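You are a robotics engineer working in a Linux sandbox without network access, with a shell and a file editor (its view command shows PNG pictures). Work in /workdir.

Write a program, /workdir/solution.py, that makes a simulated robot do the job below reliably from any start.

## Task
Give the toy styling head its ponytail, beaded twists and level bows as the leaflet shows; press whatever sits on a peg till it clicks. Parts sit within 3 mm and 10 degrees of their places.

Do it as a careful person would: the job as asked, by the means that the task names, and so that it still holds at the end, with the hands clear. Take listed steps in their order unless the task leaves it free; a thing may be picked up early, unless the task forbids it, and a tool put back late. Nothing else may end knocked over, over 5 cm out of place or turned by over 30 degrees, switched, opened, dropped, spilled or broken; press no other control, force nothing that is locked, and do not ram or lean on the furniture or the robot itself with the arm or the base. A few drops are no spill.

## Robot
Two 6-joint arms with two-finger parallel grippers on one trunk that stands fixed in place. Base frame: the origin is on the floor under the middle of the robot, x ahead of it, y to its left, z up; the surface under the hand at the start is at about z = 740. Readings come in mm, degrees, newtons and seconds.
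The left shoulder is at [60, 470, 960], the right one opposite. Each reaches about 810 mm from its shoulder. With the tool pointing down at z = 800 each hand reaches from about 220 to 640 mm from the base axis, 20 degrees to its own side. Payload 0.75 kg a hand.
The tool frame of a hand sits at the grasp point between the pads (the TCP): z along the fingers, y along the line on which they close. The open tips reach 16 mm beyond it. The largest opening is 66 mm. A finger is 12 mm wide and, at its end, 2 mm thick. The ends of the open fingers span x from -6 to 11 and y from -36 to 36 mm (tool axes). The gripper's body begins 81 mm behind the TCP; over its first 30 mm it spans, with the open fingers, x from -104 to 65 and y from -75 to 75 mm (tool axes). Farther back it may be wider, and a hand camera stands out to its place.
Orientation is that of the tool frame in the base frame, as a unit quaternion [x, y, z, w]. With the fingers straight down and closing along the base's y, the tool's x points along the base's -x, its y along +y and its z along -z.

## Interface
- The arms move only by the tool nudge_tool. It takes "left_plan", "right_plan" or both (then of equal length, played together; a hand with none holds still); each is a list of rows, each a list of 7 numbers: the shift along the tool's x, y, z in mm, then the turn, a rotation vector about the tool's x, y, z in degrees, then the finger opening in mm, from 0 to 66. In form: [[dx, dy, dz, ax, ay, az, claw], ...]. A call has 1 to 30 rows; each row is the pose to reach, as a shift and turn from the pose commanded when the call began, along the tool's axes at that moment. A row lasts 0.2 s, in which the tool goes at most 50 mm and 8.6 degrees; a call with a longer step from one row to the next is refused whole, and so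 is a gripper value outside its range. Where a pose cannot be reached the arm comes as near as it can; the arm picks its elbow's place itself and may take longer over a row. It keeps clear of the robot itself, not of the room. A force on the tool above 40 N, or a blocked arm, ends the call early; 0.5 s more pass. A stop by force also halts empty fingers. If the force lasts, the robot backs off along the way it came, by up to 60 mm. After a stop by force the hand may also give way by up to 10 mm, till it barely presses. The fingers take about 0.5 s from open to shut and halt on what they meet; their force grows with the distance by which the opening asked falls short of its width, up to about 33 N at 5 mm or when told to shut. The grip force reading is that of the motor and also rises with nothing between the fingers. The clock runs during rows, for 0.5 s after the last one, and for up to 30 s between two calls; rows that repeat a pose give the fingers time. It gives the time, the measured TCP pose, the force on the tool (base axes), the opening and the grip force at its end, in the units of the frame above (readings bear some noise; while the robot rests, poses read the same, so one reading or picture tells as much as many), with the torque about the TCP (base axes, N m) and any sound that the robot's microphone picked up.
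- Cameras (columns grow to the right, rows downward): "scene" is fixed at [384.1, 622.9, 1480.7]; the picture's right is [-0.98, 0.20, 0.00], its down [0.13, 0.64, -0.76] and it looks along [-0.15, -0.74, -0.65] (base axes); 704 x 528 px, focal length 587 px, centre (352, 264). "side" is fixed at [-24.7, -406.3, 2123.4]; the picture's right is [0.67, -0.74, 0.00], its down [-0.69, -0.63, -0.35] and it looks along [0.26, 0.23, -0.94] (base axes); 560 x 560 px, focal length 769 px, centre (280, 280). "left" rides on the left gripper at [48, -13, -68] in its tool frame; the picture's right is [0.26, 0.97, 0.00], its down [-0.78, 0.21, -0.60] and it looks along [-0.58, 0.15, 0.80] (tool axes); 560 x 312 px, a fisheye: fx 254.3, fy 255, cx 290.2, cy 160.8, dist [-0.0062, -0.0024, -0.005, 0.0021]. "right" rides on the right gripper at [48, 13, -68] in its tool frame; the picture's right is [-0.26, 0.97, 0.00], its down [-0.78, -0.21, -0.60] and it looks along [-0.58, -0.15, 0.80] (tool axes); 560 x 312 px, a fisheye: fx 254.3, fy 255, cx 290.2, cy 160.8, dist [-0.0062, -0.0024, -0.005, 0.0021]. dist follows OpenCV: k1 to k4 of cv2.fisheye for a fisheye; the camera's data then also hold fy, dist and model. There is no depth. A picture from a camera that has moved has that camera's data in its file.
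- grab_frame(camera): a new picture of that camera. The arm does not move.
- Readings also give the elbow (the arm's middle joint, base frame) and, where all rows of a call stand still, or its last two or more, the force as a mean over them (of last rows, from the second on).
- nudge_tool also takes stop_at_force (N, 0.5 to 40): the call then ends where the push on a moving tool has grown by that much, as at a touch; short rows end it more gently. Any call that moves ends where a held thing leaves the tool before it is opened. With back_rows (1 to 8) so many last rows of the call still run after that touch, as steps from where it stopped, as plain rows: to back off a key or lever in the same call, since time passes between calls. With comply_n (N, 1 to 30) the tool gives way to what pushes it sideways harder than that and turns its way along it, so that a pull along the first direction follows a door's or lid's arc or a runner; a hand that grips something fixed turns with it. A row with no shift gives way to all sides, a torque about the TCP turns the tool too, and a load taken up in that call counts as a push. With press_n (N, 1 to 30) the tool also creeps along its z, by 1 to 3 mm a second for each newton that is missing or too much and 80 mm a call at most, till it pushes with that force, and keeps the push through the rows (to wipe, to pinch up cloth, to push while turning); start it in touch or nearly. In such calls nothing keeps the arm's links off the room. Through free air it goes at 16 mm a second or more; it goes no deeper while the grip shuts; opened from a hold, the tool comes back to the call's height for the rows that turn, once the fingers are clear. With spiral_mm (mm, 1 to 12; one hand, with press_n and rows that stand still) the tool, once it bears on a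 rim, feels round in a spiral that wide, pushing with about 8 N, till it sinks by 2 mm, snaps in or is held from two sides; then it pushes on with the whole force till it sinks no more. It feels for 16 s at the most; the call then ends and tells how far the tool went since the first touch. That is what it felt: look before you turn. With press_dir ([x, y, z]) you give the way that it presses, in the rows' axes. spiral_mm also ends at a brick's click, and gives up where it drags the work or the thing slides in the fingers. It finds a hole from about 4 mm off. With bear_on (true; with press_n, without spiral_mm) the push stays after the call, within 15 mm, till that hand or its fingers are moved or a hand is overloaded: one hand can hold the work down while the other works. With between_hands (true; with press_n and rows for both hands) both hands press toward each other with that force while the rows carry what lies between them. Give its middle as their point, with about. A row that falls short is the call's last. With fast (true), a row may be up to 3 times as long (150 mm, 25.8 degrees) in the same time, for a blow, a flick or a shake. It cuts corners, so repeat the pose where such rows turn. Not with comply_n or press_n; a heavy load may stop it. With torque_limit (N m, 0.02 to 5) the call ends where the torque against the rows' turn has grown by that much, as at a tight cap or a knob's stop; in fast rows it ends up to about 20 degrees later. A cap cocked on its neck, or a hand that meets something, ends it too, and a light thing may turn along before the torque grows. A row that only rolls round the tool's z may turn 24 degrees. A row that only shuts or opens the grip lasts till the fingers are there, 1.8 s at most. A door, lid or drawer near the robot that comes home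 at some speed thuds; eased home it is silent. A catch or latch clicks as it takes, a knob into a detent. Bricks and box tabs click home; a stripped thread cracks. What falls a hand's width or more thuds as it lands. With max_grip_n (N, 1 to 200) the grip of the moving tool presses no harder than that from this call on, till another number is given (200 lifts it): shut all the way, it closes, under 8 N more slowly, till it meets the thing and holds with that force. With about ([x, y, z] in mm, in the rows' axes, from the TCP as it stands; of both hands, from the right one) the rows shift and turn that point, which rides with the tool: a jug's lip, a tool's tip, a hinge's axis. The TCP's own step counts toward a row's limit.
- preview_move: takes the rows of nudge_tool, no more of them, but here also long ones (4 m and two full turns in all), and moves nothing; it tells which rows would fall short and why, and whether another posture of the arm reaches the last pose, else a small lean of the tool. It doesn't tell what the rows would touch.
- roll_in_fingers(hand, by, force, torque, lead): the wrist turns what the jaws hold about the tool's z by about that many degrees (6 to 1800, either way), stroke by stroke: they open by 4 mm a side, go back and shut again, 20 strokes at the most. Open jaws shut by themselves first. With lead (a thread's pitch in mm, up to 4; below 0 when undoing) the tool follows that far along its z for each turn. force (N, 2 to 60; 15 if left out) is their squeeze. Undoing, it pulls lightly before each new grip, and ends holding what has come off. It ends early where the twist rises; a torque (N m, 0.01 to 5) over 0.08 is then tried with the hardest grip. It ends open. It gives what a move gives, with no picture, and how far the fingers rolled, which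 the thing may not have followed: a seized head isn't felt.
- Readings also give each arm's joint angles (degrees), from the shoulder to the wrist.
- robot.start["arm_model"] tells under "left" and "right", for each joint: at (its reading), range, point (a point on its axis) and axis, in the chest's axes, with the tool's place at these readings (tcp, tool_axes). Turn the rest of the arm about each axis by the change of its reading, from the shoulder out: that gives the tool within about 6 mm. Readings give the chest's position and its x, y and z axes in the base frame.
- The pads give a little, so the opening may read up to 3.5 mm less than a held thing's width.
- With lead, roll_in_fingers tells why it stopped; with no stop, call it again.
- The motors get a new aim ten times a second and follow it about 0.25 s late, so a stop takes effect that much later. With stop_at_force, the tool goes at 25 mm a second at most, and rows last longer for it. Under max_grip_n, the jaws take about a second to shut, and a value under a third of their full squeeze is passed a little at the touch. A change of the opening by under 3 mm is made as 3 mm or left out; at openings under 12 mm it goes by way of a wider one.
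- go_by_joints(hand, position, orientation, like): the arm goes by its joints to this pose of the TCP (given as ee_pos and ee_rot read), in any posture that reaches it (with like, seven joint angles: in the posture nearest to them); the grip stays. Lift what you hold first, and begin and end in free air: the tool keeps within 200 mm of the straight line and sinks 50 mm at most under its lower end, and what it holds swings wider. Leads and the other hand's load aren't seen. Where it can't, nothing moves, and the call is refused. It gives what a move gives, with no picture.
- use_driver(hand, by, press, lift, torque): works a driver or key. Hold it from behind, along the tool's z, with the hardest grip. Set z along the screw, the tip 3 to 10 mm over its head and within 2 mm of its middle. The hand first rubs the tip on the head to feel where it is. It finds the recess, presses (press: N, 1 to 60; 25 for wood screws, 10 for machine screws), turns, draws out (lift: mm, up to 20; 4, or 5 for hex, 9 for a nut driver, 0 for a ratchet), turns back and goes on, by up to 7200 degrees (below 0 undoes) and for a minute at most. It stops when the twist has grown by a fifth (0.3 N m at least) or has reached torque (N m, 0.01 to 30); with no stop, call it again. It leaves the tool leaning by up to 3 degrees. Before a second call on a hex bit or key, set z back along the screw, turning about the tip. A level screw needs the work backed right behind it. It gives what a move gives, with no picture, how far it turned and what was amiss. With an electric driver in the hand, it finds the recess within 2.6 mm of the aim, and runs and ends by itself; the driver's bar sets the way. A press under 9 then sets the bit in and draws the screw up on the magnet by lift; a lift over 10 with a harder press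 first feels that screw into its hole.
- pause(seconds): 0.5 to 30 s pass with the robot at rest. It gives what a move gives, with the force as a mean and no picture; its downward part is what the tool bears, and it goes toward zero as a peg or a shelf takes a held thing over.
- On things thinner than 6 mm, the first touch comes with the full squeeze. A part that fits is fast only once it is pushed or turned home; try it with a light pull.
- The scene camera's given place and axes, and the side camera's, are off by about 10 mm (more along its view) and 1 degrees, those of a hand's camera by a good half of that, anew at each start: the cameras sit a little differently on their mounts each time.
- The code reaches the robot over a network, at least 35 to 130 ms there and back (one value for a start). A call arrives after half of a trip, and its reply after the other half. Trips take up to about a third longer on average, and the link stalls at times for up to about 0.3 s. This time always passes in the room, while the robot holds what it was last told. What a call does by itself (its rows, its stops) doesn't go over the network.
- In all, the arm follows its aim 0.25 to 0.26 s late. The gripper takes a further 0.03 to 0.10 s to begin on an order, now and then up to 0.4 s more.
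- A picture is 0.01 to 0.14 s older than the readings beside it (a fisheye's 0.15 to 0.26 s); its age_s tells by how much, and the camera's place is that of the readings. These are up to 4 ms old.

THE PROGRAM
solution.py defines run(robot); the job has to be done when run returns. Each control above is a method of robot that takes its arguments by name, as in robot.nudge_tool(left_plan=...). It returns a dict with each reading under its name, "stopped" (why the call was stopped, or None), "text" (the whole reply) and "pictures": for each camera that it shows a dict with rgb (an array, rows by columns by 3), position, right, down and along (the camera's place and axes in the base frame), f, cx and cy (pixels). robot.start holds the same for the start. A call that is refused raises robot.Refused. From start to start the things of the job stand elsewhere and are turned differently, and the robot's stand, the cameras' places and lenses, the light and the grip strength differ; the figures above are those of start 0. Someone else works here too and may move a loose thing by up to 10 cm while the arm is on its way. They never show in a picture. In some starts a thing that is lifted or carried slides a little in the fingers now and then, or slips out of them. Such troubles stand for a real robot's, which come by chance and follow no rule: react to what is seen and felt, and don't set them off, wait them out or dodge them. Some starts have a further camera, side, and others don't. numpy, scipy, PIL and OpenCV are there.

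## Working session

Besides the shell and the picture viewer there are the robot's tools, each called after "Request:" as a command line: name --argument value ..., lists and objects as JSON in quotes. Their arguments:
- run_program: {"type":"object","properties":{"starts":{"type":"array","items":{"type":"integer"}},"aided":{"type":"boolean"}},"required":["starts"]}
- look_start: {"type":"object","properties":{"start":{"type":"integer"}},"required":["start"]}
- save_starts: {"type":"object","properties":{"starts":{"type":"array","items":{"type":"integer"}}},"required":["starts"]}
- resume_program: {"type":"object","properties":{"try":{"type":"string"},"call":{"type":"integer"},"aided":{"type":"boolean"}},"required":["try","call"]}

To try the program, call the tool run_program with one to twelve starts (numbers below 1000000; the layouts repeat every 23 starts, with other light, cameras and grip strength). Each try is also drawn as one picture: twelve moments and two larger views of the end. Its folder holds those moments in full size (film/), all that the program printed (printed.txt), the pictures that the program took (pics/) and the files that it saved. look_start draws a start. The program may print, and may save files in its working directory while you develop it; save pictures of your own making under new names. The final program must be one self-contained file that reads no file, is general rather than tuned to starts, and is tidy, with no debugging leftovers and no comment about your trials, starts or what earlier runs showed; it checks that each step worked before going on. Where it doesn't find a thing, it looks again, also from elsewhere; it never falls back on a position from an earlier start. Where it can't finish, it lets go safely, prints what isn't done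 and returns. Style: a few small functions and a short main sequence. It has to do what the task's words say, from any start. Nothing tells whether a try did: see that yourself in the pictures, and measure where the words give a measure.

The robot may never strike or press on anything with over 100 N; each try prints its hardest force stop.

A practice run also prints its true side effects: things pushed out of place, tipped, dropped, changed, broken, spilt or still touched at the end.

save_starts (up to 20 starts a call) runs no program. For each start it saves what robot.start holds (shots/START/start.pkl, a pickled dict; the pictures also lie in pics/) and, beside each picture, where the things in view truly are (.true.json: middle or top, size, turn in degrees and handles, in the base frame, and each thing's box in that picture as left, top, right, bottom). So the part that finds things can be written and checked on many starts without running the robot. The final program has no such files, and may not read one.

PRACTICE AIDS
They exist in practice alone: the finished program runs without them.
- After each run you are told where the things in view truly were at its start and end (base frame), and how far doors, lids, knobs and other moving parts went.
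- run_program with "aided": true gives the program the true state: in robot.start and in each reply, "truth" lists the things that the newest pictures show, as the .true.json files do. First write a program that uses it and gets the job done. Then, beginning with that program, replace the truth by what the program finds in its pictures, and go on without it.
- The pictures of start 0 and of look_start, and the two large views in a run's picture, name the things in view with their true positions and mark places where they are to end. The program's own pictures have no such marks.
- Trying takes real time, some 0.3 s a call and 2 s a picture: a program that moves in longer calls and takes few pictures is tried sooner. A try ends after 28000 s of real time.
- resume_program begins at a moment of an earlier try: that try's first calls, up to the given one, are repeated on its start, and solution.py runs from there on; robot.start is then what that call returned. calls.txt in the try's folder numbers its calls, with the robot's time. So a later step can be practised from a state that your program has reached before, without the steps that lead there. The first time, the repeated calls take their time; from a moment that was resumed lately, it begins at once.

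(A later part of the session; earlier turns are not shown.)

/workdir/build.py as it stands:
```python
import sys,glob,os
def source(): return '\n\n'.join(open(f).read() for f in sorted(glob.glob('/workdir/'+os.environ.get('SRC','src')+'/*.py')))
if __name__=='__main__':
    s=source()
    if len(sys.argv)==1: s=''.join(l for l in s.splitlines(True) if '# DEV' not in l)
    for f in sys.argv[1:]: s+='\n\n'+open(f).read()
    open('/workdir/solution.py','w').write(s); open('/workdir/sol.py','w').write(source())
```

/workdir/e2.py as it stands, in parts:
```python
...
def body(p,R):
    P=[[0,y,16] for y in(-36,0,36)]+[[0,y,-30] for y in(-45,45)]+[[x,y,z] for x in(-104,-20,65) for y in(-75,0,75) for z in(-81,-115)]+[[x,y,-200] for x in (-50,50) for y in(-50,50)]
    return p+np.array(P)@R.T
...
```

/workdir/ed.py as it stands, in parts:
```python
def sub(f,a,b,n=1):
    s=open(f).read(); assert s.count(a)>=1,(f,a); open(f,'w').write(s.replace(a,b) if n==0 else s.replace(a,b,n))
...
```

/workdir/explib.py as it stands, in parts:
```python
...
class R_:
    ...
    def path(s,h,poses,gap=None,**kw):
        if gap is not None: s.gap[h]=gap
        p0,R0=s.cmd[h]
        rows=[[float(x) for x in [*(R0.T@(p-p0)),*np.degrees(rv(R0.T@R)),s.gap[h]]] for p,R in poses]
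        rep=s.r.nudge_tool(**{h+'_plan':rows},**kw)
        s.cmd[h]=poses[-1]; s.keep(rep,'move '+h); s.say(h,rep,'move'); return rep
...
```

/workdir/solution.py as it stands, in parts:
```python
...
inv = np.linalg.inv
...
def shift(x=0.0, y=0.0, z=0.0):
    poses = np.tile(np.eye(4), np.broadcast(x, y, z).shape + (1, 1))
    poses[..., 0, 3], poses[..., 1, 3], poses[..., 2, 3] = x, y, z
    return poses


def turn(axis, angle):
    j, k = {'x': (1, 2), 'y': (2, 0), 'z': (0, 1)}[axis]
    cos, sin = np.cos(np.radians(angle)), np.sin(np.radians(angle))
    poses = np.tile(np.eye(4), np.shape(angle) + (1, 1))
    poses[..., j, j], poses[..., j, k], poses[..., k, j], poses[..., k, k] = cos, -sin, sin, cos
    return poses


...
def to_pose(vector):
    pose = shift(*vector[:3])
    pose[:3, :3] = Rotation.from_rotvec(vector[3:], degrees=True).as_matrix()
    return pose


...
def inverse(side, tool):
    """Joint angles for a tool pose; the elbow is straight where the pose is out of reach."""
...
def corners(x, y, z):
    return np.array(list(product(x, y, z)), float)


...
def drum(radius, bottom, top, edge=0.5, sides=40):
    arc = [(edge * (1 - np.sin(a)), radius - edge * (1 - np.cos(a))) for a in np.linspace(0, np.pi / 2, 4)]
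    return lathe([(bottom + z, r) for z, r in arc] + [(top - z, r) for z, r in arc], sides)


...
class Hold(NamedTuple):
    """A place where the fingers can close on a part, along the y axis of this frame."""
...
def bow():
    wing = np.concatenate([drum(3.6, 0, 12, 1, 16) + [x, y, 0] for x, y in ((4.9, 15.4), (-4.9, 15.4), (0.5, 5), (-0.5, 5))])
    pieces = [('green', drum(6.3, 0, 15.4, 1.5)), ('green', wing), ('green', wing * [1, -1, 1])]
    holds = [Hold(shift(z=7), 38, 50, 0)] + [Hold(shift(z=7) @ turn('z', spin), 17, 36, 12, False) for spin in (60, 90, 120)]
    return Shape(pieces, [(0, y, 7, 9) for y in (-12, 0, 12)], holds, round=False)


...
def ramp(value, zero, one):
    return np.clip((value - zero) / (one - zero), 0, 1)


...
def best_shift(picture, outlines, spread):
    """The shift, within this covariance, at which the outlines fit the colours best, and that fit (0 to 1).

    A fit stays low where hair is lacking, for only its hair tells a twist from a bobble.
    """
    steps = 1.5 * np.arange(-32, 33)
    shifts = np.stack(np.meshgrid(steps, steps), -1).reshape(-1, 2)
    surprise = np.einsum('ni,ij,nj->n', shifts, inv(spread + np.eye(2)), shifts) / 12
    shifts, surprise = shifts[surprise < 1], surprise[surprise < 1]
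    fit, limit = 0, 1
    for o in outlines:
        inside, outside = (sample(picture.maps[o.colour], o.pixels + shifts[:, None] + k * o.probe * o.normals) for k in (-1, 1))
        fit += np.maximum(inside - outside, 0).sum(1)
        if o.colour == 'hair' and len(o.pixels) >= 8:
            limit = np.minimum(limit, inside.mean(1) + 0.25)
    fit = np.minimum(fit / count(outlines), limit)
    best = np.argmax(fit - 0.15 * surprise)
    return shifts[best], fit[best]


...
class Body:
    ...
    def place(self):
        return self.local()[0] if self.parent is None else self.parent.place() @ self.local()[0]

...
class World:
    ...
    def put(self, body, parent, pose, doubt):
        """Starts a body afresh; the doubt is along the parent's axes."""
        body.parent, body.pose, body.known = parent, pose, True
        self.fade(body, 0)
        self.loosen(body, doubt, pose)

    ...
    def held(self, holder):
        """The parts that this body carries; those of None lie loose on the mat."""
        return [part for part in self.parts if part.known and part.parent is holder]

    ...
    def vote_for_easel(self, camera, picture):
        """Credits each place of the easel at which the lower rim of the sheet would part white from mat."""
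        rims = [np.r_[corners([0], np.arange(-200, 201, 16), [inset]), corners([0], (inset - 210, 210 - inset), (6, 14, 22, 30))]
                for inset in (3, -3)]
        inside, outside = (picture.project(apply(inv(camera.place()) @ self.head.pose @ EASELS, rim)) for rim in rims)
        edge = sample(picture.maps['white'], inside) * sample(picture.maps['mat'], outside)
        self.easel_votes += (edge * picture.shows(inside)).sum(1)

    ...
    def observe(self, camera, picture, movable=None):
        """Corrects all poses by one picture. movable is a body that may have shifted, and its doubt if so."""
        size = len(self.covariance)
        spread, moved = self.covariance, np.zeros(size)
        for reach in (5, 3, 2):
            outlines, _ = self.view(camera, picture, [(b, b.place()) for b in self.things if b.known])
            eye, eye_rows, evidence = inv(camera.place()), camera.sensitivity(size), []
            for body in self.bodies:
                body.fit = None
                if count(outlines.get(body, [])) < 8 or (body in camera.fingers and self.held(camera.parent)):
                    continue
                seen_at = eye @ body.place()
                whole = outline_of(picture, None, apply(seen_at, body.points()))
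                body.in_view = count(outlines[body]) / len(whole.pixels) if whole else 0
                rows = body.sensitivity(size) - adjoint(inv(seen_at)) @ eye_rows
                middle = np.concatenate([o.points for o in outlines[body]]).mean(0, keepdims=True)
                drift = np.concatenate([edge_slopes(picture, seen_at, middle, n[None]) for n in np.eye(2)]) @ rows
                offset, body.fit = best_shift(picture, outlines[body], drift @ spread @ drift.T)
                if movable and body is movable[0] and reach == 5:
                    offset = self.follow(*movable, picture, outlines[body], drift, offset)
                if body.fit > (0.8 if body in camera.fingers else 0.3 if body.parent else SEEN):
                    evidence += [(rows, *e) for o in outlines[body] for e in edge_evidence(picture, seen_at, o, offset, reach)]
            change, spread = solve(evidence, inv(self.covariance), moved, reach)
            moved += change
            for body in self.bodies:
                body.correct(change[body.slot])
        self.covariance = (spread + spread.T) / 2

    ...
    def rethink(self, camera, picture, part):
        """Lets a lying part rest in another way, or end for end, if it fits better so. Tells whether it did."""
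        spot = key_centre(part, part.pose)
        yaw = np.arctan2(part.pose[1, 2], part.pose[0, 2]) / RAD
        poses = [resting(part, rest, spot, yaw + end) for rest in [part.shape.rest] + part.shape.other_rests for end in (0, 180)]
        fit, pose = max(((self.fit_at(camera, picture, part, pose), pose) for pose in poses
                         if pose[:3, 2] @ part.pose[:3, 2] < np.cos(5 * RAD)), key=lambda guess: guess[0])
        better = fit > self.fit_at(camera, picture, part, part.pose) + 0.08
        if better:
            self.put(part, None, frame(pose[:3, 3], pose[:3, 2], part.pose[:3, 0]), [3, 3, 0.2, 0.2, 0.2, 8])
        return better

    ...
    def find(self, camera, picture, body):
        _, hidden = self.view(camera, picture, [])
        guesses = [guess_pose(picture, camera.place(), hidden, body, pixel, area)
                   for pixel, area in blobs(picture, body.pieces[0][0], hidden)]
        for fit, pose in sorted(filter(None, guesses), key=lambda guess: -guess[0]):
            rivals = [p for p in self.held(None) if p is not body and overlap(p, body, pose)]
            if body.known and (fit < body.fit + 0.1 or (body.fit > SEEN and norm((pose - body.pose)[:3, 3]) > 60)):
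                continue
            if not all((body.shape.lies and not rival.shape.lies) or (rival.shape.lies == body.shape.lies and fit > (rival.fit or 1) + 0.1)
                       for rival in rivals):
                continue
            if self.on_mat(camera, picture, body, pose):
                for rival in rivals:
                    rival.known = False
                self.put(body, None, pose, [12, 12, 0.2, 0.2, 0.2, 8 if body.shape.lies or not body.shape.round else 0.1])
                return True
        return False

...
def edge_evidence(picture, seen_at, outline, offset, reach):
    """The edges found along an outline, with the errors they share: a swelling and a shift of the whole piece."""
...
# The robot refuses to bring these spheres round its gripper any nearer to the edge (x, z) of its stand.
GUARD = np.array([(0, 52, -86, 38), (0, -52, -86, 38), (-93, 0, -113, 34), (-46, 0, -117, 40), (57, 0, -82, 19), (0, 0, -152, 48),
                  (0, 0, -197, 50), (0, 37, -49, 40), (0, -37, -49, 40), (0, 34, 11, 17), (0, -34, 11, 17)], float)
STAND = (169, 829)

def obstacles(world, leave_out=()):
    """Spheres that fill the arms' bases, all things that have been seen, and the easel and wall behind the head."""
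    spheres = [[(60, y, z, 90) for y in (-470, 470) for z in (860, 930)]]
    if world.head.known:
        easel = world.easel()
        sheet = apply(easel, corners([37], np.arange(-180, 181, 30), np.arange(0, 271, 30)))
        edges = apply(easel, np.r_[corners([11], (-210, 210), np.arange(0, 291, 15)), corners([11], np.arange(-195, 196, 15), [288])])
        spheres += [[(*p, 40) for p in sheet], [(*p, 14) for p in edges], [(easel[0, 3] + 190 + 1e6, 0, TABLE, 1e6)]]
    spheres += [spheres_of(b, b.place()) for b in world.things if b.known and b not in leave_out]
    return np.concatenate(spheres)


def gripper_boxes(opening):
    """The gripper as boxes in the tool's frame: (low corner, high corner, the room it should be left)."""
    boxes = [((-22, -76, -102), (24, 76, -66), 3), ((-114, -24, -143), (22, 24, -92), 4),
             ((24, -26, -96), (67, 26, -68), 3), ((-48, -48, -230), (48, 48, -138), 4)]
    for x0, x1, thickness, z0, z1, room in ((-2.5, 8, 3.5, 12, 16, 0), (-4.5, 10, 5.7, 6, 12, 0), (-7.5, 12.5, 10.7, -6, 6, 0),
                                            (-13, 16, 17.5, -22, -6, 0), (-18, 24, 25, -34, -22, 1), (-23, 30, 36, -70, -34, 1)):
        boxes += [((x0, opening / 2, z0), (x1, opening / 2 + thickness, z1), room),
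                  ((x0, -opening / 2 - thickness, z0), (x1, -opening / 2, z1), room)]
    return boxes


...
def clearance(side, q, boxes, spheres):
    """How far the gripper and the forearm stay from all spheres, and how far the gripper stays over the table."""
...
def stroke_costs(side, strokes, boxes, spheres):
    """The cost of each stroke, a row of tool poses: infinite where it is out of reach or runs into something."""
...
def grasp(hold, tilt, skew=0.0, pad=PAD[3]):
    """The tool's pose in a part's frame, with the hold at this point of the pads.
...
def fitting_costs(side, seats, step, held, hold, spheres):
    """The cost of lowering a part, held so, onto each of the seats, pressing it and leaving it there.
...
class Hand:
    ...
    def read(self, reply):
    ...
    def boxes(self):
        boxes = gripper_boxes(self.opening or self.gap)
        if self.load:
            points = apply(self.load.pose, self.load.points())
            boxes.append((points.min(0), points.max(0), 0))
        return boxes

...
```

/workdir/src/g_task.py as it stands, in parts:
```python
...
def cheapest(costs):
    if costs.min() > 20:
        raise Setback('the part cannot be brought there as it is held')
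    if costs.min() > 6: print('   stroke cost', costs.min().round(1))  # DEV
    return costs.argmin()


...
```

```bash
cd /workdir && sed -n 850,1200p solution.py
```

```text
    near = norm(np.clip(centres, np.min(lows, 0), np.max(highs, 0)) - centres, axis=-1) < spheres[:, 3] + 35
    gaps, centres = np.full(near.shape, 30.0), centres[near]
    gaps[near] = np.min([norm(np.clip(centres, low, high) - centres, axis=-1) - room for low, high, room in boxes], 0) \
        - np.broadcast_to(spheres[:, 3], near.shape)[near]
    return gaps.min(-1, initial=30)


def off_stand(tools):
    return (norm(np.maximum(apply(tools, GUARD[:, :3])[..., ::2] - STAND, 0), axis=-1) - GUARD[:, 3]).min(-1)


def clearance(side, q, boxes, spheres):
    """How far the gripper and the forearm stay from all spheres, and how far the gripper stays over the table."""
    frames = links(side, q)
    room = np.min([box_clearance(frames[-1], boxes, spheres), off_stand(frames[-1]) - 9,
                   box_clearance(frames[2], [((-35, -35, 0), (35, 35, 330), 5)], spheres)], 0)
    heights = [apply(frames[-1], corners(*zip(low, high)))[..., 2].min(-1) - extra for low, high, extra in boxes]
    return room, np.min(heights, 0) - TABLE


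def strain(q):
    """How awkward a posture is: infinite beyond the joints' range, large with a straight elbow or wrist."""
    _, lean, elbow, twist, wrist, roll = np.moveaxis(q, -1, 0)
    margin = (np.minimum(q - LOWEST, HIGHEST - q) / [4, 1.2, 5, 4, 2, 4]).min(-1)
    cost = (3 * ramp(lean, 62, 69) ** 2 + 3 * ramp(elbow, 70, 32) ** 2 + (twist / 120) ** 2
            + 2 * ramp(wrist, 40, 15) ** 2 + (roll / 300) ** 2 + 6 * ramp(margin, 1, 0))
    return np.where(margin > 0, cost, np.inf)


def stroke_costs(side, strokes, boxes, spheres):
    """The cost of each stroke, a row of tool poses: infinite where it is out of reach or runs into something."""
    q = inverse(side, strokes)
    costs = strain(q).max(-1)
    fine = np.isfinite(costs)
    if fine.any():
        room, height = clearance(side, q[fine], boxes, spheres)
        room, height = room.min(-1), height.min(-1)
        cramp = 9 * ramp(room, 8, -3) ** 2 + 30 * ramp(room, -3, -8) + 2 * ramp(height, 0.5, -1)
        costs[fine] += np.where((room > -8) & (height > -1), cramp, np.inf)
    return costs


def grasp(hold, tilt, skew=0.0, pad=PAD[3]):
    """The tool's pose in a part's frame, with the hold at this point of the pads.

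    The tilt leans the tool from the part's axis, so that the camera comes nearer to that axis.
    A skew is undone by the part itself as the fingers close on it.
    """
    return hold.place @ turn('x', skew) @ turn('y', 180 + tilt) @ shift(pad[..., 0] - 2.7, 0, pad[..., 1] - 16)


def grips(shape):
    return [(number, hold, tilt) for number, hold in enumerate(shape.holds) for tilt in TILTS[shape.lies]]


def spins(shape, step=15):
    return turn('z', np.arange(0, 360, step if shape.round else 180))


def backed_off(tools):
    return tools[..., None, :, :] @ shift(z=-np.array([0, HOVER / 2, HOVER]))


def fitting_costs(side, seats, step, held, hold, spheres):
    """The cost of lowering a part, held so, onto each of the seats, pressing it and leaving it there.

    A press aims the soft shoulder well ahead, and that aim too has to keep off the robot's stand.
    """
    home, down = seats @ inv(held), seats[:, None] @ shift(z=np.array([step.travel + STANDOFF, step.travel / 2])) @ inv(held)
    costs = stroke_costs(side, np.concatenate([down, backed_off(home)], 1), gripper_boxes(hold.opening), spheres)
    aim = inverse(side, home) + [0, 2.5, 0, 0, 0, 0]
    aim[:, 0] += np.clip(side * np.cross(seats[:, :3, 2], seats[:, :3, 3] - shoulder(side))[:, 2] / 38, -6, 6)
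    return costs + 6 * step.clicks * ramp(off_stand(forward(side, aim)), 12, -12)


class Take(NamedTuple):
    cost: float
    hand: str
    hold: Hold
    tool: np.ndarray    # the tool's pose in the part's frame as the fingers close
    spin: np.ndarray    # the turn of the hold about the part's axis


def takes(part, pose, spheres, thorough=False, failed=()):
    """For each hand, hold and tilt, the best way to take a part that rests at this pose, shunning failed tool poses."""
    best, turns, own = {}, spins(part.shape, 6 if thorough else 15), spheres_of(part, pose)
    for number, hold, tilt in grips(part.shape):
        skews, boxes = np.unique(np.linspace(-hold.skew, hold.skew, 7) * thorough), gripper_boxes(hold.opening)
        tools = pose @ turns[:, None, None] @ grasp(hold, tilt, skews[:, None], hold.pads)
        height = fingertip_height(tools, hold.opening)
        pad_costs = np.where(height > 0, 4 * ramp(np.arange(len(hold.pads)), 2, 13) ** 2 + 2 * ramp(height, 1.5, 0) ** 0.5, np.inf)
        spin, skew = np.nonzero((height > 0).any(-1) & (tools[..., 0, 2, 2] < -0.55))
        tools = tools[spin, skew, pad_costs[spin, skew].argmin(-1)]
        extra = pad_costs[spin, skew].min(-1) + abs(skews[skew]) / 12 + (not hold.firm)
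        extra += 15 * ramp(box_clearance(tools, boxes, own[own[:, 3] <= THIN]), 0.5, -2.5)
        extra += sum(3 * (norm((tools - tool)[:, :3] * [1, 1, 1, 0.015], axis=(1, 2)) < 0.5) for tool in failed)
        for hand, side in SIDES.items() if len(tools) else []:
            costs = stroke_costs(side, backed_off(tools), boxes, spheres) + extra
            k = costs.argmin()
            best[hand, number, tilt] = Take(costs[k], hand, hold, inv(pose) @ tools[k], turns[spin[k]])
    return best


def seat_costs(world, part, carrier, step):
    """For each hand, firm hold and tilt, how well a part can be brought to its seat."""
    shape, costs = part.shape, {}
    seats, spheres = carrier.place() @ step.seat @ spins(shape), obstacles(world, [part] + stack(world, carrier))
    for (hand, side), (number, hold, tilt) in product(SIDES.items(), grips(shape)):
        if hold.firm:
            lean = ((tilt - 50) / 90) ** 2 if shape.lies else ((tilt - 28) / 35) ** 2
            costs[hand, number, tilt] = fitting_costs(side, seats, step, inv(grasp(hold, tilt)), hold, spheres).min() + lean
    return costs


def stack(world, carrier):
    """The parts on the same pin as a part that goes onto this carrier."""
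    return [part for part in world.parts if carrier is not world.head and carrier in (part, part.parent)]


def best_take(options, onward):
    """The take that costs least together with what comes after it."""
    return min((take._replace(cost=take.cost + onward.get(key, np.inf)) for key, take in options.items()),
               key=lambda take: take.cost)


def free_spots(world, part):
    """Poses on the mat, well clear of all else, where a part can be put down to be taken anew."""
    spheres, shape, head = obstacles(world, [part]), part.shape, world.head.pose[:2, 3]
    spheres = spheres[spheres[:, 2] < TABLE + 220]
    spots = [head + (x, y) for x in range(-200, 41, 30) for y in range(-260, 261, 30)
             if (norm(spheres[:, :2] - head - (x, y), axis=1) - spheres[:, 3]).min() > (45 if shape.lies else 32)]
    spots.sort(key=lambda spot: norm(spot - (310, 0.3 * part.pose[1, 3])))
    yaws = range(0, 360, 45) if shape.lies else [0] if shape.round else range(0, 180, 45)
    return [shift(x, y, TABLE) @ turn('z', yaw) @ shape.rest for x, y in spots[:36:3] for yaw in yaws]


def plan_carry(world, part, carrier, step, failed=()):
    """How to take a part, and the spot on the mat where it has to be put down on its way, if any."""
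    spheres = obstacles(world, [part])
    sources, seats = takes(part, part.pose, spheres, False, failed), seat_costs(world, part, carrier, step)
    if best_take(sources, seats).cost > 3:
        sources = takes(part, part.pose, spheres, True, failed)
    best = best_take(sources, seats), None
    for spot in free_spots(world, part):
        if best[0].cost <= min(take.cost for take in sources.values()) + min(seats.values()) + 4.5:
            break
        between = takes(part, spot, spheres)
        onward = best_take(between, seats).cost + 3
        take = best_take(sources, {key: down.cost + onward for key, down in between.items()})
        if take.cost < best[0].cost:
            best = take, spot
    return best


def route(side, start, goal, boxes, spheres):
    """The least clearance on the way from start to goal, and its postures: straight, else with the arm raised."""
    routes = []
    for rise, fold in product((0, 6, 12, 20, 30, 42), (0, 1, -0.5)):
        lift = np.array([0, -rise, fold * rise, 0, 0, 0])
        stops = np.array([start, start + lift, goal + lift, goal])
        if rise and ((stops[1:3, 1:3] < [-90, 20]).any() or (stops[1:3, 2] > 170).any()):
            continue
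        q = np.concatenate([np.linspace(a, b, 2 + int(abs(b - a).max() / 2)) for a, b in zip(stops, stops[1:])])
        at = forward(side, q)[:, :3, 3]
        wanted = np.minimum(0.3 * np.minimum(norm(at - at[0], axis=1), norm(at - at[-1], axis=1)), 25)
        room = np.minimum(*clearance(side, q, boxes, spheres))
        routes.append(((room - wanted).min(), room.min() - min(room[0], 0), stops))
        if routes[-1][0] > 0:
            break
    return max(routes, key=lambda r: r[0])[1:]


# ---------------------------------------------------------------- moving an arm

PARKED = np.array([10.0, -25, 105, 0, 95, 0])
WOBBLE = np.array([0.6, 0.6, 0.6, 0.12, 0.12, 0.12])    # what the joint offsets leave unexplained
SAG = np.array([0, 0.14, 0.15, 0.5, 0.35, 0])           # degrees for each N m of weight
GIVE = np.array([0.75, 0.22, 0.25, 0.7, 0.56, 3])       # degrees for each N m of push
PLAY = np.array([0.22, 0.1, 0.5, 0.2, 0.35, 0.2])       # how far a joint trails its aim
LOADED_PLAY = np.array([0, 0.08, 0, 0, 0, 0])           # and how much more for each N m


def joint_angles(reply, name):
    """An arm's joint readings, refined by the reading of its tool's pose."""
    q = np.delete(reply[name + '_joint angles'], 2)
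    pose = shift(*reply[name + '_ee_pos'])
    pose[:3, :3] = Rotation.from_quat(reply[name + '_ee_rot']).as_matrix()
    weights = np.array([8, 8, 8, 15, 15, 15])
    rows = np.r_[jacobian(SIDES[name], q) * weights[:, None], 25 * np.eye(6)]
    miss = np.r_[to_vector(inv(forward(SIDES[name], q)) @ pose) * weights, np.zeros(6)]
    return q + np.linalg.lstsq(rows, miss, rcond=None)[0]


class Hand:
    """One arm with its gripper and camera. Its soft joints are aimed ahead of where they are to go."""

    def __init__(self, robot, world, name):
        self.robot, self.world, self.name, self.side = robot, world, name, SIDES[name]
        self.joints = world.add(Joints(self.side), [1, 1, 1, 2.5, 2.5, 2.5])
        self.tool = world.add(Body('tool', self.joints), WOBBLE)
        self.camera = world.add(Body('camera', self.tool, camera_mount(self.side)), [5, 5, 6, 0.6, 0.6, 0.6])
        self.camera.fingers = [world.add(Body('finger', self.tool), np.full(6, 0.1)) for _ in range(2)]
        self.opening, self.way, self.learnt = 66, np.zeros(6), np.zeros((2, 6))
        self.clicked = False
        self.read(robot.start)
        self.aim, self.aim_sure = self.q, False

    @property
    def q(self):
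        return self.joints.reading

    @property
    def load(self):
        return next(iter(self.world.held(self.tool)), None)

    def read(self, reply):
        q = joint_angles(reply, self.name)
        share = np.exp(-(abs(q - self.q) @ [6, 6, 6, 2, 2, 1] + 1) / 200)
        self.world.fade(self.tool, share)
        self.world.loosen(self.tool, WOBBLE * np.sqrt(1 - share ** 2))
        self.tool.pose = to_pose(to_vector(self.tool.pose) * share)
        self.joints.reading, self.gap = q, reply[self.name + '_finger_gap']
        for finger, side in zip(self.camera.fingers, (1, -1)):
            finger.pieces = finger_pieces(self.gap, side)
        self.clicked |= any(sound in reply.get('text', '') for sound in ('snap', 'click'))
        self.force = np.array(reply[self.name + '_contact_force'])

    def nudge(self, rows):
        """Sends rows; tells whether they all ran. After a call that ends early the arm is aimed where it stands."""
        plan = [[*map(float, row), float(self.opening)] for row in rows]
        reply = self.robot.nudge_tool(**{self.name + '_plan': plan})
        self.read(reply)
        ended_early = reply['stopped'] or 'out of reach' in reply['text']
        if ended_early:
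            self.aim, self.aim_sure, self.way = self.q, False, np.zeros(6)
            self.regain_aim()
        if self.load and self.gap < 3:
            self.world.lose(self.load)
            raise Setback('the part slipped out of the fingers')
        return not ended_early

    def send(self, aims, pace=40):
        """Runs through these joint aims at so many mm a row; tells whether it got to the end."""
        rows = []
        for a, b in zip([self.aim] + aims, aims):
            probe = forward(self.side, np.linspace(a, b, 9))
            steps = np.array([to_vector(step) for step in inv(probe[:-1]) @ probe[1:]])
            length = max(norm(steps[:, :3], axis=1).max() / pace, norm(steps[:, 3:], axis=1).max() / 8)
            rows += list(np.linspace(a, b, 2 + int(8 * length))[1:])
        rows.append(aims[-1])
        for first in range(0, len(rows), 24):
            batch, start = rows[first:first + 24], inv(forward(self.side, self.aim))
            self.aim = batch[-1]
            if not self.nudge([to_vector(start @ forward(self.side, row)) for row in batch]):
                return False
        return True

    def posture(self, tool):
        """The joint readings at which the tool truly has this pose."""
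        return inverse(self.side, tool @ inv(self.tool.pose)) - self.joints.offsets

    def lead(self, q, way):
        """How far ahead of q the joints must be aimed to get there when they move this way."""
        load = gravity(self.side, q)
        return way * (PLAY + LOADED_PLAY * abs(load)) - SAG * load + np.where(way > 0, *self.learnt) * abs(way)

    def move(self, postures, pace=40, learn=True):
        """Goes through these postures, and in free air learns how far the joints trail."""
        aims, here = [], self.q
        for q in postures:
            self.way = np.where(abs(q - here) > 0.02, np.sign(q - here), self.way)
            aims.append(q + self.lead(q, self.way))
            here = q
        arrived = self.send(aims, pace)
        if learn and arrived and self.aim_sure:
            self.learnt += 0.4 * np.clip(here - self.q, -0.4, 0.4) * [self.way > 0, self.way < 0]
        return arrived

    def glide(self, *goals, pace=15, learn=True):
        """Takes the tool through these poses along straight lines."""
        poses = [self.tool.place()]
        for goal in goals:
            start, change = poses[-1], to_vector(inv(poses[-1]) @ goal)
            poses += [start @ to_pose(change * share) for share in np.linspace(0, 1, 2 + int(norm(change[:3]) / pace))[1:]]
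        self.move(list(self.posture(np.array(poses[1:]))), pace, learn)

    def settle(self, goal, tolerance):
        """Brings the tool to a pose, if need be less exactly than asked; tells whether it came near."""
        for slack in (1, 1.3, 1.8, 2.7, 4.5):
            self.glide(goal)
            if norm((inv(goal) @ self.tool.place())[:3, 3] / tolerance) < slack:
                return True
        return False

    def back_off(self):
        self.glide(self.tool.place() @ shift(z=-HOVER), learn=False)

    def jump(self, q):
        """Goes to a posture by the joints, which also makes the aim known exactly."""
        aim = forward(self.side, q)
        self.read(self.robot.go_by_joints(hand=self.name, position=aim[:3, 3].tolist(), like=np.insert(q, 2, 0).tolist(),
                                          orientation=Rotation.from_matrix(aim[:3, :3]).as_quat().tolist()))
        self.aim, self.aim_sure = q, True

    def regain_aim(self):
        with suppress(self.robot.Refused):
            if not self.aim_sure:
                self.jump(self.q + self.lead(self.q, self.way))

    def boxes(self):
        boxes = gripper_boxes(self.opening or self.gap)
        if self.load:
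            points = apply(self.load.pose, self.load.points())
            boxes.append((points.min(0), points.max(0), 0))
        return boxes

    def travel(self, goal):
        """Goes to a posture round everything that is in the way."""
        for _ in range(2):
            self.regain_aim()
            offsets = self.joints.offsets
            room, stops = route(self.side, self.q + offsets, goal + offsets, self.boxes(), obstacles(self.world, [self.load]))
            if room < -8:
                raise Setback('there is no clear way for the arm')
            if self.move(list(stops[1:] - offsets)):
                return
        raise Setback('the arm was stopped on its way')

    def grip(self, opening):
        self.opening = opening
        self.nudge(np.zeros((4, 6)))

    def press(self, force):
        """Pushes the held part along its axis for a moment."""
        rows = adjoint(inv(self.load.pose)) @ jacobian(self.side, self.q)
        slack = self.q + self.lead(self.q, np.zeros(6))
        torque = -force * rows[2] / 1000 / RAD
        friction = self.q + self.lead(self.q, np.clip(2 * torque, -1, 1)) - slack
        self.send([slack + np.clip(GIVE * torque + 0.7 * friction, -6, 6)] * 3, 6)

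    def relax(self):
        self.way = np.zeros(6)
        self.send([self.q + self.lead(self.q, self.way)], 8)

    def look(self, at=None):
        """Takes a picture and learns from it. The part held, or the loose part looked at, may have moved."""
        world, picture = self.world, Picture(self.robot.grab_frame(camera=self.name)['pictures'][self.name])
        if self.load and self.load.shape.lies:
            world.swivel(self.camera, picture, self.load)
        world.observe(self.camera, picture, (self.load, SLID) if self.load else (at, MOVED))
        if at and at.known and at.shape.lies and world.rethink(self.camera, picture, at):
```

```bash
cd /workdir && sed -n 1200,1510p solution.py
```

```text
        if at and at.known and at.shape.lies and world.rethink(self.camera, picture, at):
            world.observe(self.camera, picture)
        if not self.load and world.discover(self.camera, picture):
            world.observe(self.camera, picture)
        if world.head.known:
            world.vote_for_easel(self.camera, picture)

    def viewpoint(self, eye, target, roll=None):
        """The best posture from which the camera, near eye, looks at target; None if there is none."""
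        cameras = frame(eye, np.subtract(target, eye), [1, 0.1, 0]) @ turn('z', np.arange(0, 360, 15))
        tools = cameras @ turn('x', -8) @ inv(self.camera.pose)
        q = self.posture(tools)
        costs = strain(q) + (abs(q[:, 5] - (self.q[5] if roll is None else roll)) / 60) ** 2
        costs[np.minimum(*clearance(self.side, inverse(self.side, tools), self.boxes(), obstacles(self.world))) < 20] = np.inf
        return q[costs.argmin()] if np.isfinite(costs.min()) else None


# ---------------------------------------------------------------- finding things

# Where a hand's camera stands (x, y toward its own side, height), where it looks, and the roll of the wrist.
OVERVIEWS = [((330, 90, 400), (380, 20), 40), ((400, 140, 390), (500, 60), -60), ((420, 330, 340), (470, 260), -30),
             ((300, 300, 330), (320, 240), 60), ((300, 120, 370), (290, 40), 130)]


def use(hands, name):
    """Gets the other hand out of the way of this one."""
    for hand in hands.values():
        if hand.name != name and abs(hand.q - PARKED).max() > 5:
            hand.travel(PARKED)
    return hands.get(name)


def views(world):
    """Viewpoints as (hand, eye, target, roll): of the whole mat, from all round the head, and then a second such set."""
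    for way, angles in ((1, (-70, -110, -150)), (-1, (-90, -130, -175))):
        for (name, side), (eye, target, roll) in product(SIDES.items(), OVERVIEWS):
            mirror = np.array([1, -side, 1])
            yield name, eye * mirror + TABLE * UP, np.r_[target, TABLE] * mirror, way * roll
        for (name, side), angle in product(SIDES.items(), angles) if world.head.known else []:
            around = world.head.pose @ turn('z', side * angle)
            yield name, (around @ [190, 0, 250, 1])[:3], (around @ turn('z', -side * angle / 6) @ [100, 0, 0, 1])[:3], None


def search(world, hands, find):
    """Looks from one viewpoint after another till find() gives something, and returns that."""
    for name, *view in views(world):
        if found := find():
            return found
        q = hands[name].viewpoint(*view)
        if q is not None:
            with suppress(Setback):
                use(hands, name).travel(q)
                hands[name].look()
    return find()


# ---------------------------------------------------------------- handling a part

STRIDE = 6.5    # how far a part is lowered at a time
NEARLY = 5.5    # a part this near to its seat is on its pin
# Where a part is tried, one place after the other, off the axis on which its pin is seen.
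TRIES = np.array([np.sqrt(k) * np.array([np.cos(2.4 * k), np.sin(2.4 * k)]) for k in range(10)])


def approach(hand, part, take):
    """Brings the open fingers round a part on the mat, looking on the way."""
    def room():
        q = inverse(hand.side, backed_off(part.pose @ take.tool))
        return np.min(clearance(hand.side, q, hand.boxes(), obstacles(hand.world, [part])))

    hand.opening = take.hold.opening
    planned, least_room = part.pose @ take.tool, min(room() - 2, -4)
    hand.travel(hand.posture(planned @ shift(z=-HOVER)))
    for back in (HOVER / 2, 0):
        hand.look(part)
        if part.fit is not None and part.fit < SEEN:
            hand.world.lose(part)
        if not part.known or abs(to_vector(inv(planned) @ part.pose @ take.tool)).max() > 15:
            raise Setback('the part is no longer where it was')
        if room() < least_room:
            raise Setback('something is in the way')
        if not hand.settle(part.pose @ take.tool @ shift(z=-back), 1.2 + back / 5):
            hand.back_off()
            raise Setback('the hand does not get to the part')


def pick(hand, part, take):
    """Takes a part from the mat and lifts it."""
    approach(hand, part, take)
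    hand.look()
    hand.grip(0)
    if hand.gap < 3 or (take.hold.firm and not -4.5 < hand.gap - take.hold.width < 2):
        hand.grip(take.hold.opening)
        hand.back_off()
        raise Setback('the fingers did not close on the part as meant')
    hand.world.put(part, hand.tool, squared(inv(hand.tool.place()) @ part.pose, part.shape, take), [1, 0.4, 1, 1, 2, 1])
    hand.back_off()
    hand.look()


def squared(pose, shape, take):
    """The pose in the tool's frame that a part takes on when the fingers close on it."""
    hold = pose @ take.spin @ take.hold.place
    between = frame(hold[:3, 3] * [1, 0, 1], hold[:3, 2] * [1, 0, 1], hold[:3, 0])
    return shift(y=-hold[1, 3]) @ pose if shape.ball else between @ inv(hold) @ pose


def has_turned(part, earlier_pose):
    return norm(to_vector(inv(earlier_pose) @ part.pose)[3:]) > 8


def cheapest(costs):
    if costs.min() > 20:
        raise Setback('the part cannot be brought there as it is held')
    return costs.argmin()


def let_go(hand, hold, carrier, pose, doubt):
    part = hand.load
    hand.world.put(part, carrier, pose, doubt)
    hand.grip(hold.opening)
    hand.back_off()
    hand.look(None if carrier else part)


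def over_table(tools, opening):
    """These tool poses, raised as far as it takes to keep the fingertips off the table."""
    return shift(z=np.maximum(1.5 - fingertip_height(tools, opening), 0)) @ tools


def put_down(hand, hold, spots):
    """Sets the held part down on the mat, at the one of these spots that suits best."""
    part = hand.load
    spots = (np.array(spots)[:, None] @ spins(part.shape, 6 if len(spots) == 1 else 30)).reshape(-1, 4, 4)
    for _ in range(3):
        planned = part.pose
        strokes = backed_off(over_table(spots @ inv(planned), hold.opening))
        spot = spots[cheapest(stroke_costs(hand.side, strokes, gripper_boxes(hold.opening), obstacles(hand.world, [part])))]
        hand.travel(hand.posture(spot @ inv(planned) @ shift(z=-HOVER)))
        hand.look()
        if not has_turned(part, planned):
            break
    down = over_table(shift(z=-0.5) @ spot @ inv(part.pose), hold.opening)
    hand.glide(shift(z=6) @ down)
    hand.glide(down, learn=False)
    let_go(hand, hold, None, spot, [3, 3, 0.2, 0.2, 0.2, 0.1 if part.shape.round and not part.shape.lies else 10])


def put_back(hand, hold):
    """Frees the hand. A part that cannot be laid as it was is let go as it hangs, right on the mat."""
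    part = hand.load
    spots = np.array(free_spots(hand.world, part))
    with suppress(Setback):
        put_down(hand, hold, spots)
    if hand.load:
        hanging = turn('z', np.arange(0, 360, 90)) @ turn('y', 180) @ part.pose
        hanging = shift(z=-apply(hanging, part.points())[..., 2].min()) @ hanging
        places = np.unique(spots[:, :2, 3], axis=0)
        put_down(hand, hold, (shift(*places.T, TABLE)[:, None] @ hanging).reshape(-1, 4, 4))
        hand.world.lose(part)


class Fitting:
    """Brings the part in a hand onto its pin."""

    def __init__(self, hand, hold, carrier, step):
        self.hand, self.hold, self.part, self.carrier, self.step = hand, hold, hand.load, carrier, step
        self.seat = step.seat
        self.drift = np.zeros(2)    # how far aside of its aim the part tends to land

    def tool_at(self, height, aside=(0, 0)):
        return self.carrier.place() @ self.seat @ shift(*aside, height) @ inv(self.part.pose)

    def position(self):
        """Where the part is from its seat: aside (x, y) and height."""
        at = (inv(self.carrier.place() @ self.seat) @ self.part.place())[:3, 3]
        return at[:2], at[2]


    def line_up(self, from_the_sides):
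        """Looks at the pin and the part, and holds the part just over the pin's tip."""
        hand, tip, seats = self.hand, self.step.travel, self.step.seat @ spins(self.part.shape)
        planned, spheres = self.part.pose, obstacles(hand.world, [self.part] + stack(hand.world, self.carrier))
        self.seat = seats[cheapest(fitting_costs(hand.side, self.carrier.place() @ seats, self.step, planned, self.hold, spheres))]
        for side in (40, -40) if from_the_sides else []:
            view = self.tool_at(tip) @ shift(0, side, -60)
            if stroke_costs(hand.side, view[None, None], hand.boxes(), obstacles(hand.world, [self.part]))[0] < 8:
                hand.travel(hand.posture(view))
                hand.look()
        hand.travel(hand.posture(self.tool_at(tip + STANDOFF)))
        for height in (tip + 10, tip + 3):
            hand.look()
            if has_turned(self.part, planned):
                return False
            if not hand.settle(self.tool_at(height), [1.2, 1.2, 1.5] if height < tip + 5 else 5):
                return False
        return True

    def advance(self, goal, aside):
        """Lowers the part to this height, with a light push if need be; tells whether it got there."""
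        enough = max(goal + 2.5, NEARLY)
        self.hand.glide(self.tool_at(goal, aside - self.drift), pace=4, learn=False)
        if self.position()[1] > enough:
            self.drift += np.clip(0.4 * (self.position()[0] - aside), -0.6, 0.6)
            self.hand.press(7)
        if enough < self.position()[1] < self.step.travel - 1 and not self.hand.clicked:
            self.hand.press(13)
        return self.position()[1] < enough

    def lower(self, spread):
        """Lowers the part along the pin. Where it catches, it is lifted and tried again a little aside."""
        tries, goal, self.drift = list(spread * TRIES), np.inf, np.zeros(2)
        while goal > 0 and not self.hand.clicked:
            goal = max(self.position()[1] - STRIDE, -0.5)
            if not self.advance(goal, tries[0]):
                del tries[0]
                if not tries:
                    return False
                self.lift_to(tries[0] - self.drift)
                goal = np.inf
        return True

    def lift_to(self, anew):
        """Moves a part that has caught aside. If it caught above the pin's tip, it reaches farther than it seemed to."""
        self.part.pose = self.part.pose @ shift(z=-np.clip(self.position()[1] - self.step.travel - 1.5, 0, 4))
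        aside, height = self.position()
        self.hand.glide(self.tool_at(height + 4, aside), self.tool_at(height + 8, anew),
                        self.tool_at(height + 2.5, anew), pace=4, learn=False)

    def on_pin(self):
        aside, height = self.position()
        return norm(aside) < 5 and -3.5 < height < NEARLY + 1

    def press_home(self):
        for force in (10, 15, 20, 25, 30, 34) if self.step.clicks else []:
            if self.on_pin() and not self.hand.clicked:
                self.hand.press(force)
        self.hand.relax()
        return self.hand.clicked if self.step.clicks else self.on_pin()

    def run(self):
        for attempt in range(3):
            self.hand.clicked = False
            if self.line_up(self.part.shape.lies or attempt > 0):
                if self.lower(0.7 + 0.3 * attempt) and self.press_home():
                    doubt = [0.2, 0.2, 0.3, 1, 1, 0.5] if self.step.clicks else [0.8, 0.8, 0.5, 2, 2, 0.1]
                    return let_go(self.hand, self.hold, self.carrier, self.seat, doubt)
                self.hand.glide(self.tool_at(self.step.travel + STANDOFF, self.position()[0]), pace=5, learn=False)
                self.hand.look()
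        raise Setback('the part does not go onto its pin')


# ---------------------------------------------------------------- the job

def choose(world, carrier, step, failed):
    """Which part to take for a step, how, and where to put it down on the way; None if none can be taken."""
    plans = [(part, *plan_carry(world, part, carrier, step, failed)) for part in world.held(None) if part.name == step.part]
    return min((plan for plan in plans if plan[1].cost < np.inf), key=lambda plan: plan[1].cost, default=None)


def check_seated(world, hands, part):
    if not search(world, hands, lambda: (part.fit or 0) > SEEN):
        world.lose(part)
        raise Setback('the part is not to be seen on its pin')


def do_step(world, hands, step):
    carrier = next(thing for thing in world.things if thing.name == step.onto)
    failed = []
    for _ in range(16):
        plan = search(world, hands, lambda: choose(world, carrier, step, failed))
        if not plan:
            raise Stuck('it is nowhere to be seen, or out of reach')
        part, take, spot = plan
        hand, tool = hands[take.hand], part.pose @ take.tool
        try:
            pick(use(hands, take.hand), part, take)
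            if spot is None:
                Fitting(hand, take.hold, carrier, step).run()
                return check_seated(world, hands, part)
            put_down(hand, take.hold, [spot])
        except (Setback, hand.robot.Refused) as setback:
            print(f'{step.part}: {setback}')
            failed.append(tool)
            if hand.load:
                put_back(hand, take.hold)
    raise Stuck('it kept going wrong')


def run(robot):
    world = World()
    hands = {name: Hand(robot, world, name) for name in SIDES}
    steps = list(STEPS)
    try:
        for hand in hands.values():
            hand.jump(PARKED)
        if not search(world, hands, lambda: world.head.known):
            raise Stuck('the head is nowhere to be seen')
        search(world, hands, lambda: not world.missing())
        while steps:
            do_step(world, hands, steps[0])
            del steps[0]
    except (Stuck, Setback, robot.Refused) as trouble:
        print(f'Not done: {", ".join(step.part for step in steps)}. The {steps[0].part}: {trouble}.')
    with suppress(Setback, robot.Refused):
        use(hands, None)
```

```bash
cd /workdir && cp solution.py /tmp/before.py && cat ed.py && cat > /tmp/wrap.py <<'EOF'
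import sys; sys.path.insert(0,'/workdir')
from ed import *
sub(B,"""    wing = np.concatenate([drum(3.6, 0, 12, 1, 16) + [x, y, 0] for x, y in ((4.9, 15.4), (-4.9, 15.4), (0.5, 5), (-0.5, 5))])""",
"""    wing = np.concatenate([drum(3.6, 0, 12, 1, 16) + [x, y, 0]
                           for x, y in ((4.9, 15.4), (-4.9, 15.4), (0.5, 5), (-0.5, 5))])""")
sub(B,"""    holds = [Hold(shift(z=7), 38, 50, 0)] + [Hold(shift(z=7) @ turn('z', spin), 17, 36, 12, False) for spin in (60, 90, 120)]""",
"""    holds = ([Hold(shift(z=7), 38, 50, 0)]
             + [Hold(shift(z=7) @ turn('z', spin), 17, 36, 12, False) for spin in (60, 90, 120)])""")
sub(C,"""o.probe * o.normals) for k in (-1, 1))""","""o.probe * o.normals)
                           for k in (-1, 1))""")
sub(D,"""[inset]), corners([0], (inset - 210, 210 - inset), (6, 14, 22, 30))]
                for inset in (3, -3)]""","""[inset]),
                      corners([0], (inset - 210, 210 - inset), (6, 14, 22, 30))] for inset in (3, -3)]""")
sub(D,"""for o in outlines[body] for e in edge_evidence(""","""for o in outlines[body]
                                 for e in edge_evidence(""")
sub(D,"""spot, yaw + end) for rest in""","""spot, yaw + end)
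                 for rest in""")
sub(D,"""            if not all((body.shape.lies and not rival.shape.lies) or (rival.shape.lies == body.shape.lies and fit > (rival.fit or 1) + 0.1)
                       for rival in rivals):""","""            if not all((body.shape.lies and not rival.shape.lies)
                       or (rival.shape.lies == body.shape.lies and fit > (rival.fit or 1) + 0.1) for rival in rivals):""")
sub(D,"""                self.put(body, None, pose, [12, 12,""","""                self.put(body, None, pose,
                         [12, 12,""")
sub(P,"""(57, 0, -82, 19), (0, 0, -152, 48),
                  (0, 0, -197, 50), (0, 37, -49, 40), (0, -37, -49, 40), (0, 34, 11, 17),""","""(57, 0, -82, 19),
                  (0, 0, -152, 48), (0, 0, -197, 50), (0, 37, -49, 40), (0, -37, -49, 40),
                  (0, 34, 11, 17),""")
sub(P,"""np.arange(0, 291, 15)), corners([11]""","""np.arange(0, 291, 15)),
                                   corners([11]""")
sub(P,"""(-4.5, 10, 5.7, 6, 12, 0), (-7.5, 12.5, 10.7, -6, 6, 0),
                                            (-13, 16, 17.5, -22, -6, 0), (-18""","""(-4.5, 10, 5.7, 6, 12, 0),
                                            (-7.5, 12.5, 10.7, -6, 6, 0), (-13, 16, 17.5, -22, -6, 0),
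                                            (-18""")
sub(P,"""    home, down = seats @ inv(held), seats[:, None] @""","""    home = seats @ inv(held)
    down = seats[:, None] @""")
sub(P,"""        pad_costs = np.where(height > 0, 4 * ramp(np.arange(len(hold.pads)), 2, 13) ** 2 + 2 * ramp(height, 1.5, 0) ** 0.5, np.inf)""",
"""        pad_costs = 4 * ramp(np.arange(len(hold.pads)), 2, 13) ** 2 + 2 * ramp(height, 1.5, 0) ** 0.5
        pad_costs = np.where(height > 0, pad_costs, np.inf)""")
sub(P,"""            costs[hand, number, tilt] = fitting_costs(side, seats, step, inv(grasp(hold, tilt)), hold, spheres).min() + lean""",
"""            held = inv(grasp(hold, tilt))
            costs[hand, number, tilt] = fitting_costs(side, seats, step, held, hold, spheres).min() + lean""")
sub(A,"""to_pose(change * share) for share in""","""to_pose(change * share)
                      for share in""")
sub(A,"""position=aim[:3, 3].tolist(), like=np.insert(q, 2, 0).tolist(),""","""position=aim[:3, 3].tolist(),
                                          like=np.insert(q, 2, 0).tolist(),""")
sub(A,"""goal + offsets, self.boxes(), obstacles(""","""goal + offsets, self.boxes(),
                                obstacles(""")
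sub(A,"""        costs[np.minimum(*clearance(self.side, inverse(self.side, tools), self.boxes(), obstacles(self.world))) < 20] = np.inf""",
"""        room = np.minimum(*clearance(self.side, inverse(self.side, tools), self.boxes(), obstacles(self.world)))
        costs[room < 20] = np.inf""")
sub(G,"""of the whole mat, from all round the head, and then a second such set.""","""of the whole mat, from all round the head, then a second such set.""")
sub(G,"""            yield name, (around @ [190, 0, 250, 1])[:3], (around @ turn('z', -side * angle / 6) @ [100, 0, 0, 1])[:3], None""",
"""            target = around @ turn('z', -side * angle / 6) @ [100, 0, 0, 1]
            yield name, (around @ [190, 0, 250, 1])[:3], target[:3], None""")
sub(G,"""        spot = spots[cheapest(stroke_costs(hand.side, strokes, gripper_boxes(hold.opening), obstacles(hand.world, [part])))]""",
"""        costs = stroke_costs(hand.side, strokes, gripper_boxes(hold.opening), obstacles(hand.world, [part]))
        spot = spots[cheapest(costs)]""")
sub(G,"""        self.seat = seats[cheapest(fitting_costs(hand.side, self.carrier.place() @ seats, self.step, planned, self.hold, spheres))]""",
"""        costs = fitting_costs(hand.side, self.carrier.place() @ seats, self.step, planned, self.hold, spheres)
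        self.seat = seats[cheapest(costs)]""")
sub(G,"""If it caught above the pin's tip, it reaches farther than it seemed to.""","""If it caught above the pin's tip, it reaches farther than it seemed.""")
sub(G,"""carrier, step, failed)) for part in world.held(None)""","""carrier, step, failed))
             for part in world.held(None)""")
EOF
python3 /tmp/wrap.py && grep -n "DEV" src/g_task.py && python3 build.py && awk 'length>120 {print FNR": "length}' solution.py; python3 - <<'EOF'
import ast,difflib
a=ast.unparse(ast.parse(open('/tmp/before.py').read())).splitlines()
b=ast.unparse(ast.parse(open('/workdir/solution.py').read())).splitlines()
print('\n'.join(l for l in difflib.unified_diff(a,b,n=0,lineterm='')))
EOF
```

```text
def sub(f,a,b,n=1):
    s=open(f).read(); assert s.count(a)>=1,(f,a); open(f,'w').write(s.replace(a,b) if n==0 else s.replace(a,b,n))
GEO,B,C,D,P,A,G=[f'src/{n}.py' for n in 'a_geom b_shapes c_vision d_world e_plan f_arm g_task'.split()]
75:    note = f'   at {to_vector(inv(part.pose @ take.tool) @ hand.tool.place())[:3].round(1)} fit {part.fit or 0:.2f}'  # DEV
77:    note += f' gap {hand.gap - take.hold.width:.1f}'  # DEV
79:        print(note)  # DEV
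84:    before = part.pose  # DEV
87:    print(note, f'held {part.fit or 0:.2f}', (inv(before) @ part.pose)[:3, 3].round(1), to_vector(part.pose @ inv(before))[3:].round())  # DEV
104:    if costs.min() > 6: print('   stroke cost', costs.min().round(1))  # DEV
114:    print(f'   left {part.fit or 0:.2f} {part.in_view:.2f}', to_vector(inv(pose) @ part.pose).round(1))  # DEV
171:    def show(self, text):  # DEV
172:        self.note += f' {text}' + ','.join(f'{v:.1f}' for v in np.r_[self.position()])  # DEV
200:            self.show('(')  # DEV
202:            self.show('p' if self.position()[1] < enough else 'X')  # DEV
205:            self.show('q' if self.position()[1] < enough else 'Y')  # DEV
233:        self.show('down ')  # DEV
237:                if self.hand.clicked or force > 33: self.show(f'{force}N({-self.hand.force @ -(self.carrier.place() @ self.seat)[:3, 2]:.0f}) ')  # DEV
245:                self.note = f'   fit {self.part.fit or 0:.2f} {self.carrier.fit or 0:.2f}'; self.show('lined ')  # DEV
247:                    print(self.note, 'tool', (self.part.pose[:3, :3] @ np.r_[self.position()]).round(1))  # DEV
250:                print(self.note)  # DEV
279:        print(step.part, take.hand, round(take.cost, 1), 'tilt', round(np.degrees(np.arccos(-take.tool[2, 2])) * np.sign((inv(take.spin) @ take.tool)[2, 0])), 'relay' if spot is not None else '', '#', hands['left'].robot.n)  # DEV
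305:        print('easel', (inv(world.head.pose) @ world.easel())[:2, 3], 'missing', [b.name for b in world.missing()])  # DEV
313:    return world  # DEV
--- 
+++ 
@@ -755 +755,2 @@
-    home, down = (seats @ inv(held), seats[:, None] @ shift(z=np.array([step.travel + STANDOFF, step.travel / 2])) @ inv(held))
+    home = seats @ inv(held)
+    down = seats[:, None] @ shift(z=np.array([step.travel + STANDOFF, step.travel / 2])) @ inv(held)
@@ -775 +776,2 @@
-        pad_costs = np.where(height > 0, 4 * ramp(np.arange(len(hold.pads)), 2, 13) ** 2 + 2 * ramp(height, 1.5, 0) ** 0.5, np.inf)
+        pad_costs = 4 * ramp(np.arange(len(hold.pads)), 2, 13) ** 2 + 2 * ramp(height, 1.5, 0) ** 0.5
+        pad_costs = np.where(height > 0, pad_costs, np.inf)
@@ -794 +796,2 @@
-            costs[hand, number, tilt] = fitting_costs(side, seats, step, inv(grasp(hold, tilt)), hold, spheres).min() + lean
+            held = inv(grasp(hold, tilt))
+            costs[hand, number, tilt] = fitting_costs(side, seats, step, held, hold, spheres).min() + lean
@@ -1033 +1036,2 @@
-        costs[np.minimum(*clearance(self.side, inverse(self.side, tools), self.boxes(), obstacles(self.world))) < 20] = np.inf
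+        room = np.minimum(*clearance(self.side, inverse(self.side, tools), self.boxes(), obstacles(self.world)))
+        costs[room < 20] = np.inf
@@ -1045 +1049 @@
-    """Viewpoints as (hand, eye, target, roll): of the whole mat, from all round the head, and then a second such set."""
+    """Viewpoints as (hand, eye, target, roll): of the whole mat, from all round the head, then a second such set."""
@@ -1052 +1056,2 @@
-            yield (name, (around @ [190, 0, 250, 1])[:3], (around @ turn('z', -side * angle / 6) @ [100, 0, 0, 1])[:3], None)
+            target = around @ turn('z', -side * angle / 6) @ [100, 0, 0, 1]
+            yield (name, (around @ [190, 0, 250, 1])[:3], target[:3], None)
@@ -1135 +1140,2 @@
-        spot = spots[cheapest(stroke_costs(hand.side, strokes, gripper_boxes(hold.opening), obstacles(hand.world, [part])))]
+        costs = stroke_costs(hand.side, strokes, gripper_boxes(hold.opening), obstacles(hand.world, [part]))
+        spot = spots[cheapest(costs)]
@@ -1178 +1184,2 @@
-        self.seat = seats[cheapest(fitting_costs(hand.side, self.carrier.place() @ seats, self.step, planned, self.hold, spheres))]
+        costs = fitting_costs(hand.side, self.carrier.place() @ seats, self.step, planned, self.hold, spheres)
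+        self.seat = seats[cheapest(costs)]
@@ -1218 +1225 @@
-        """Moves a part that has caught aside. If it caught above the pin's tip, it reaches farther than it seemed to."""
+        """Moves a part that has caught aside. If it caught above the pin's tip, it reaches farther than it seemed."""
```

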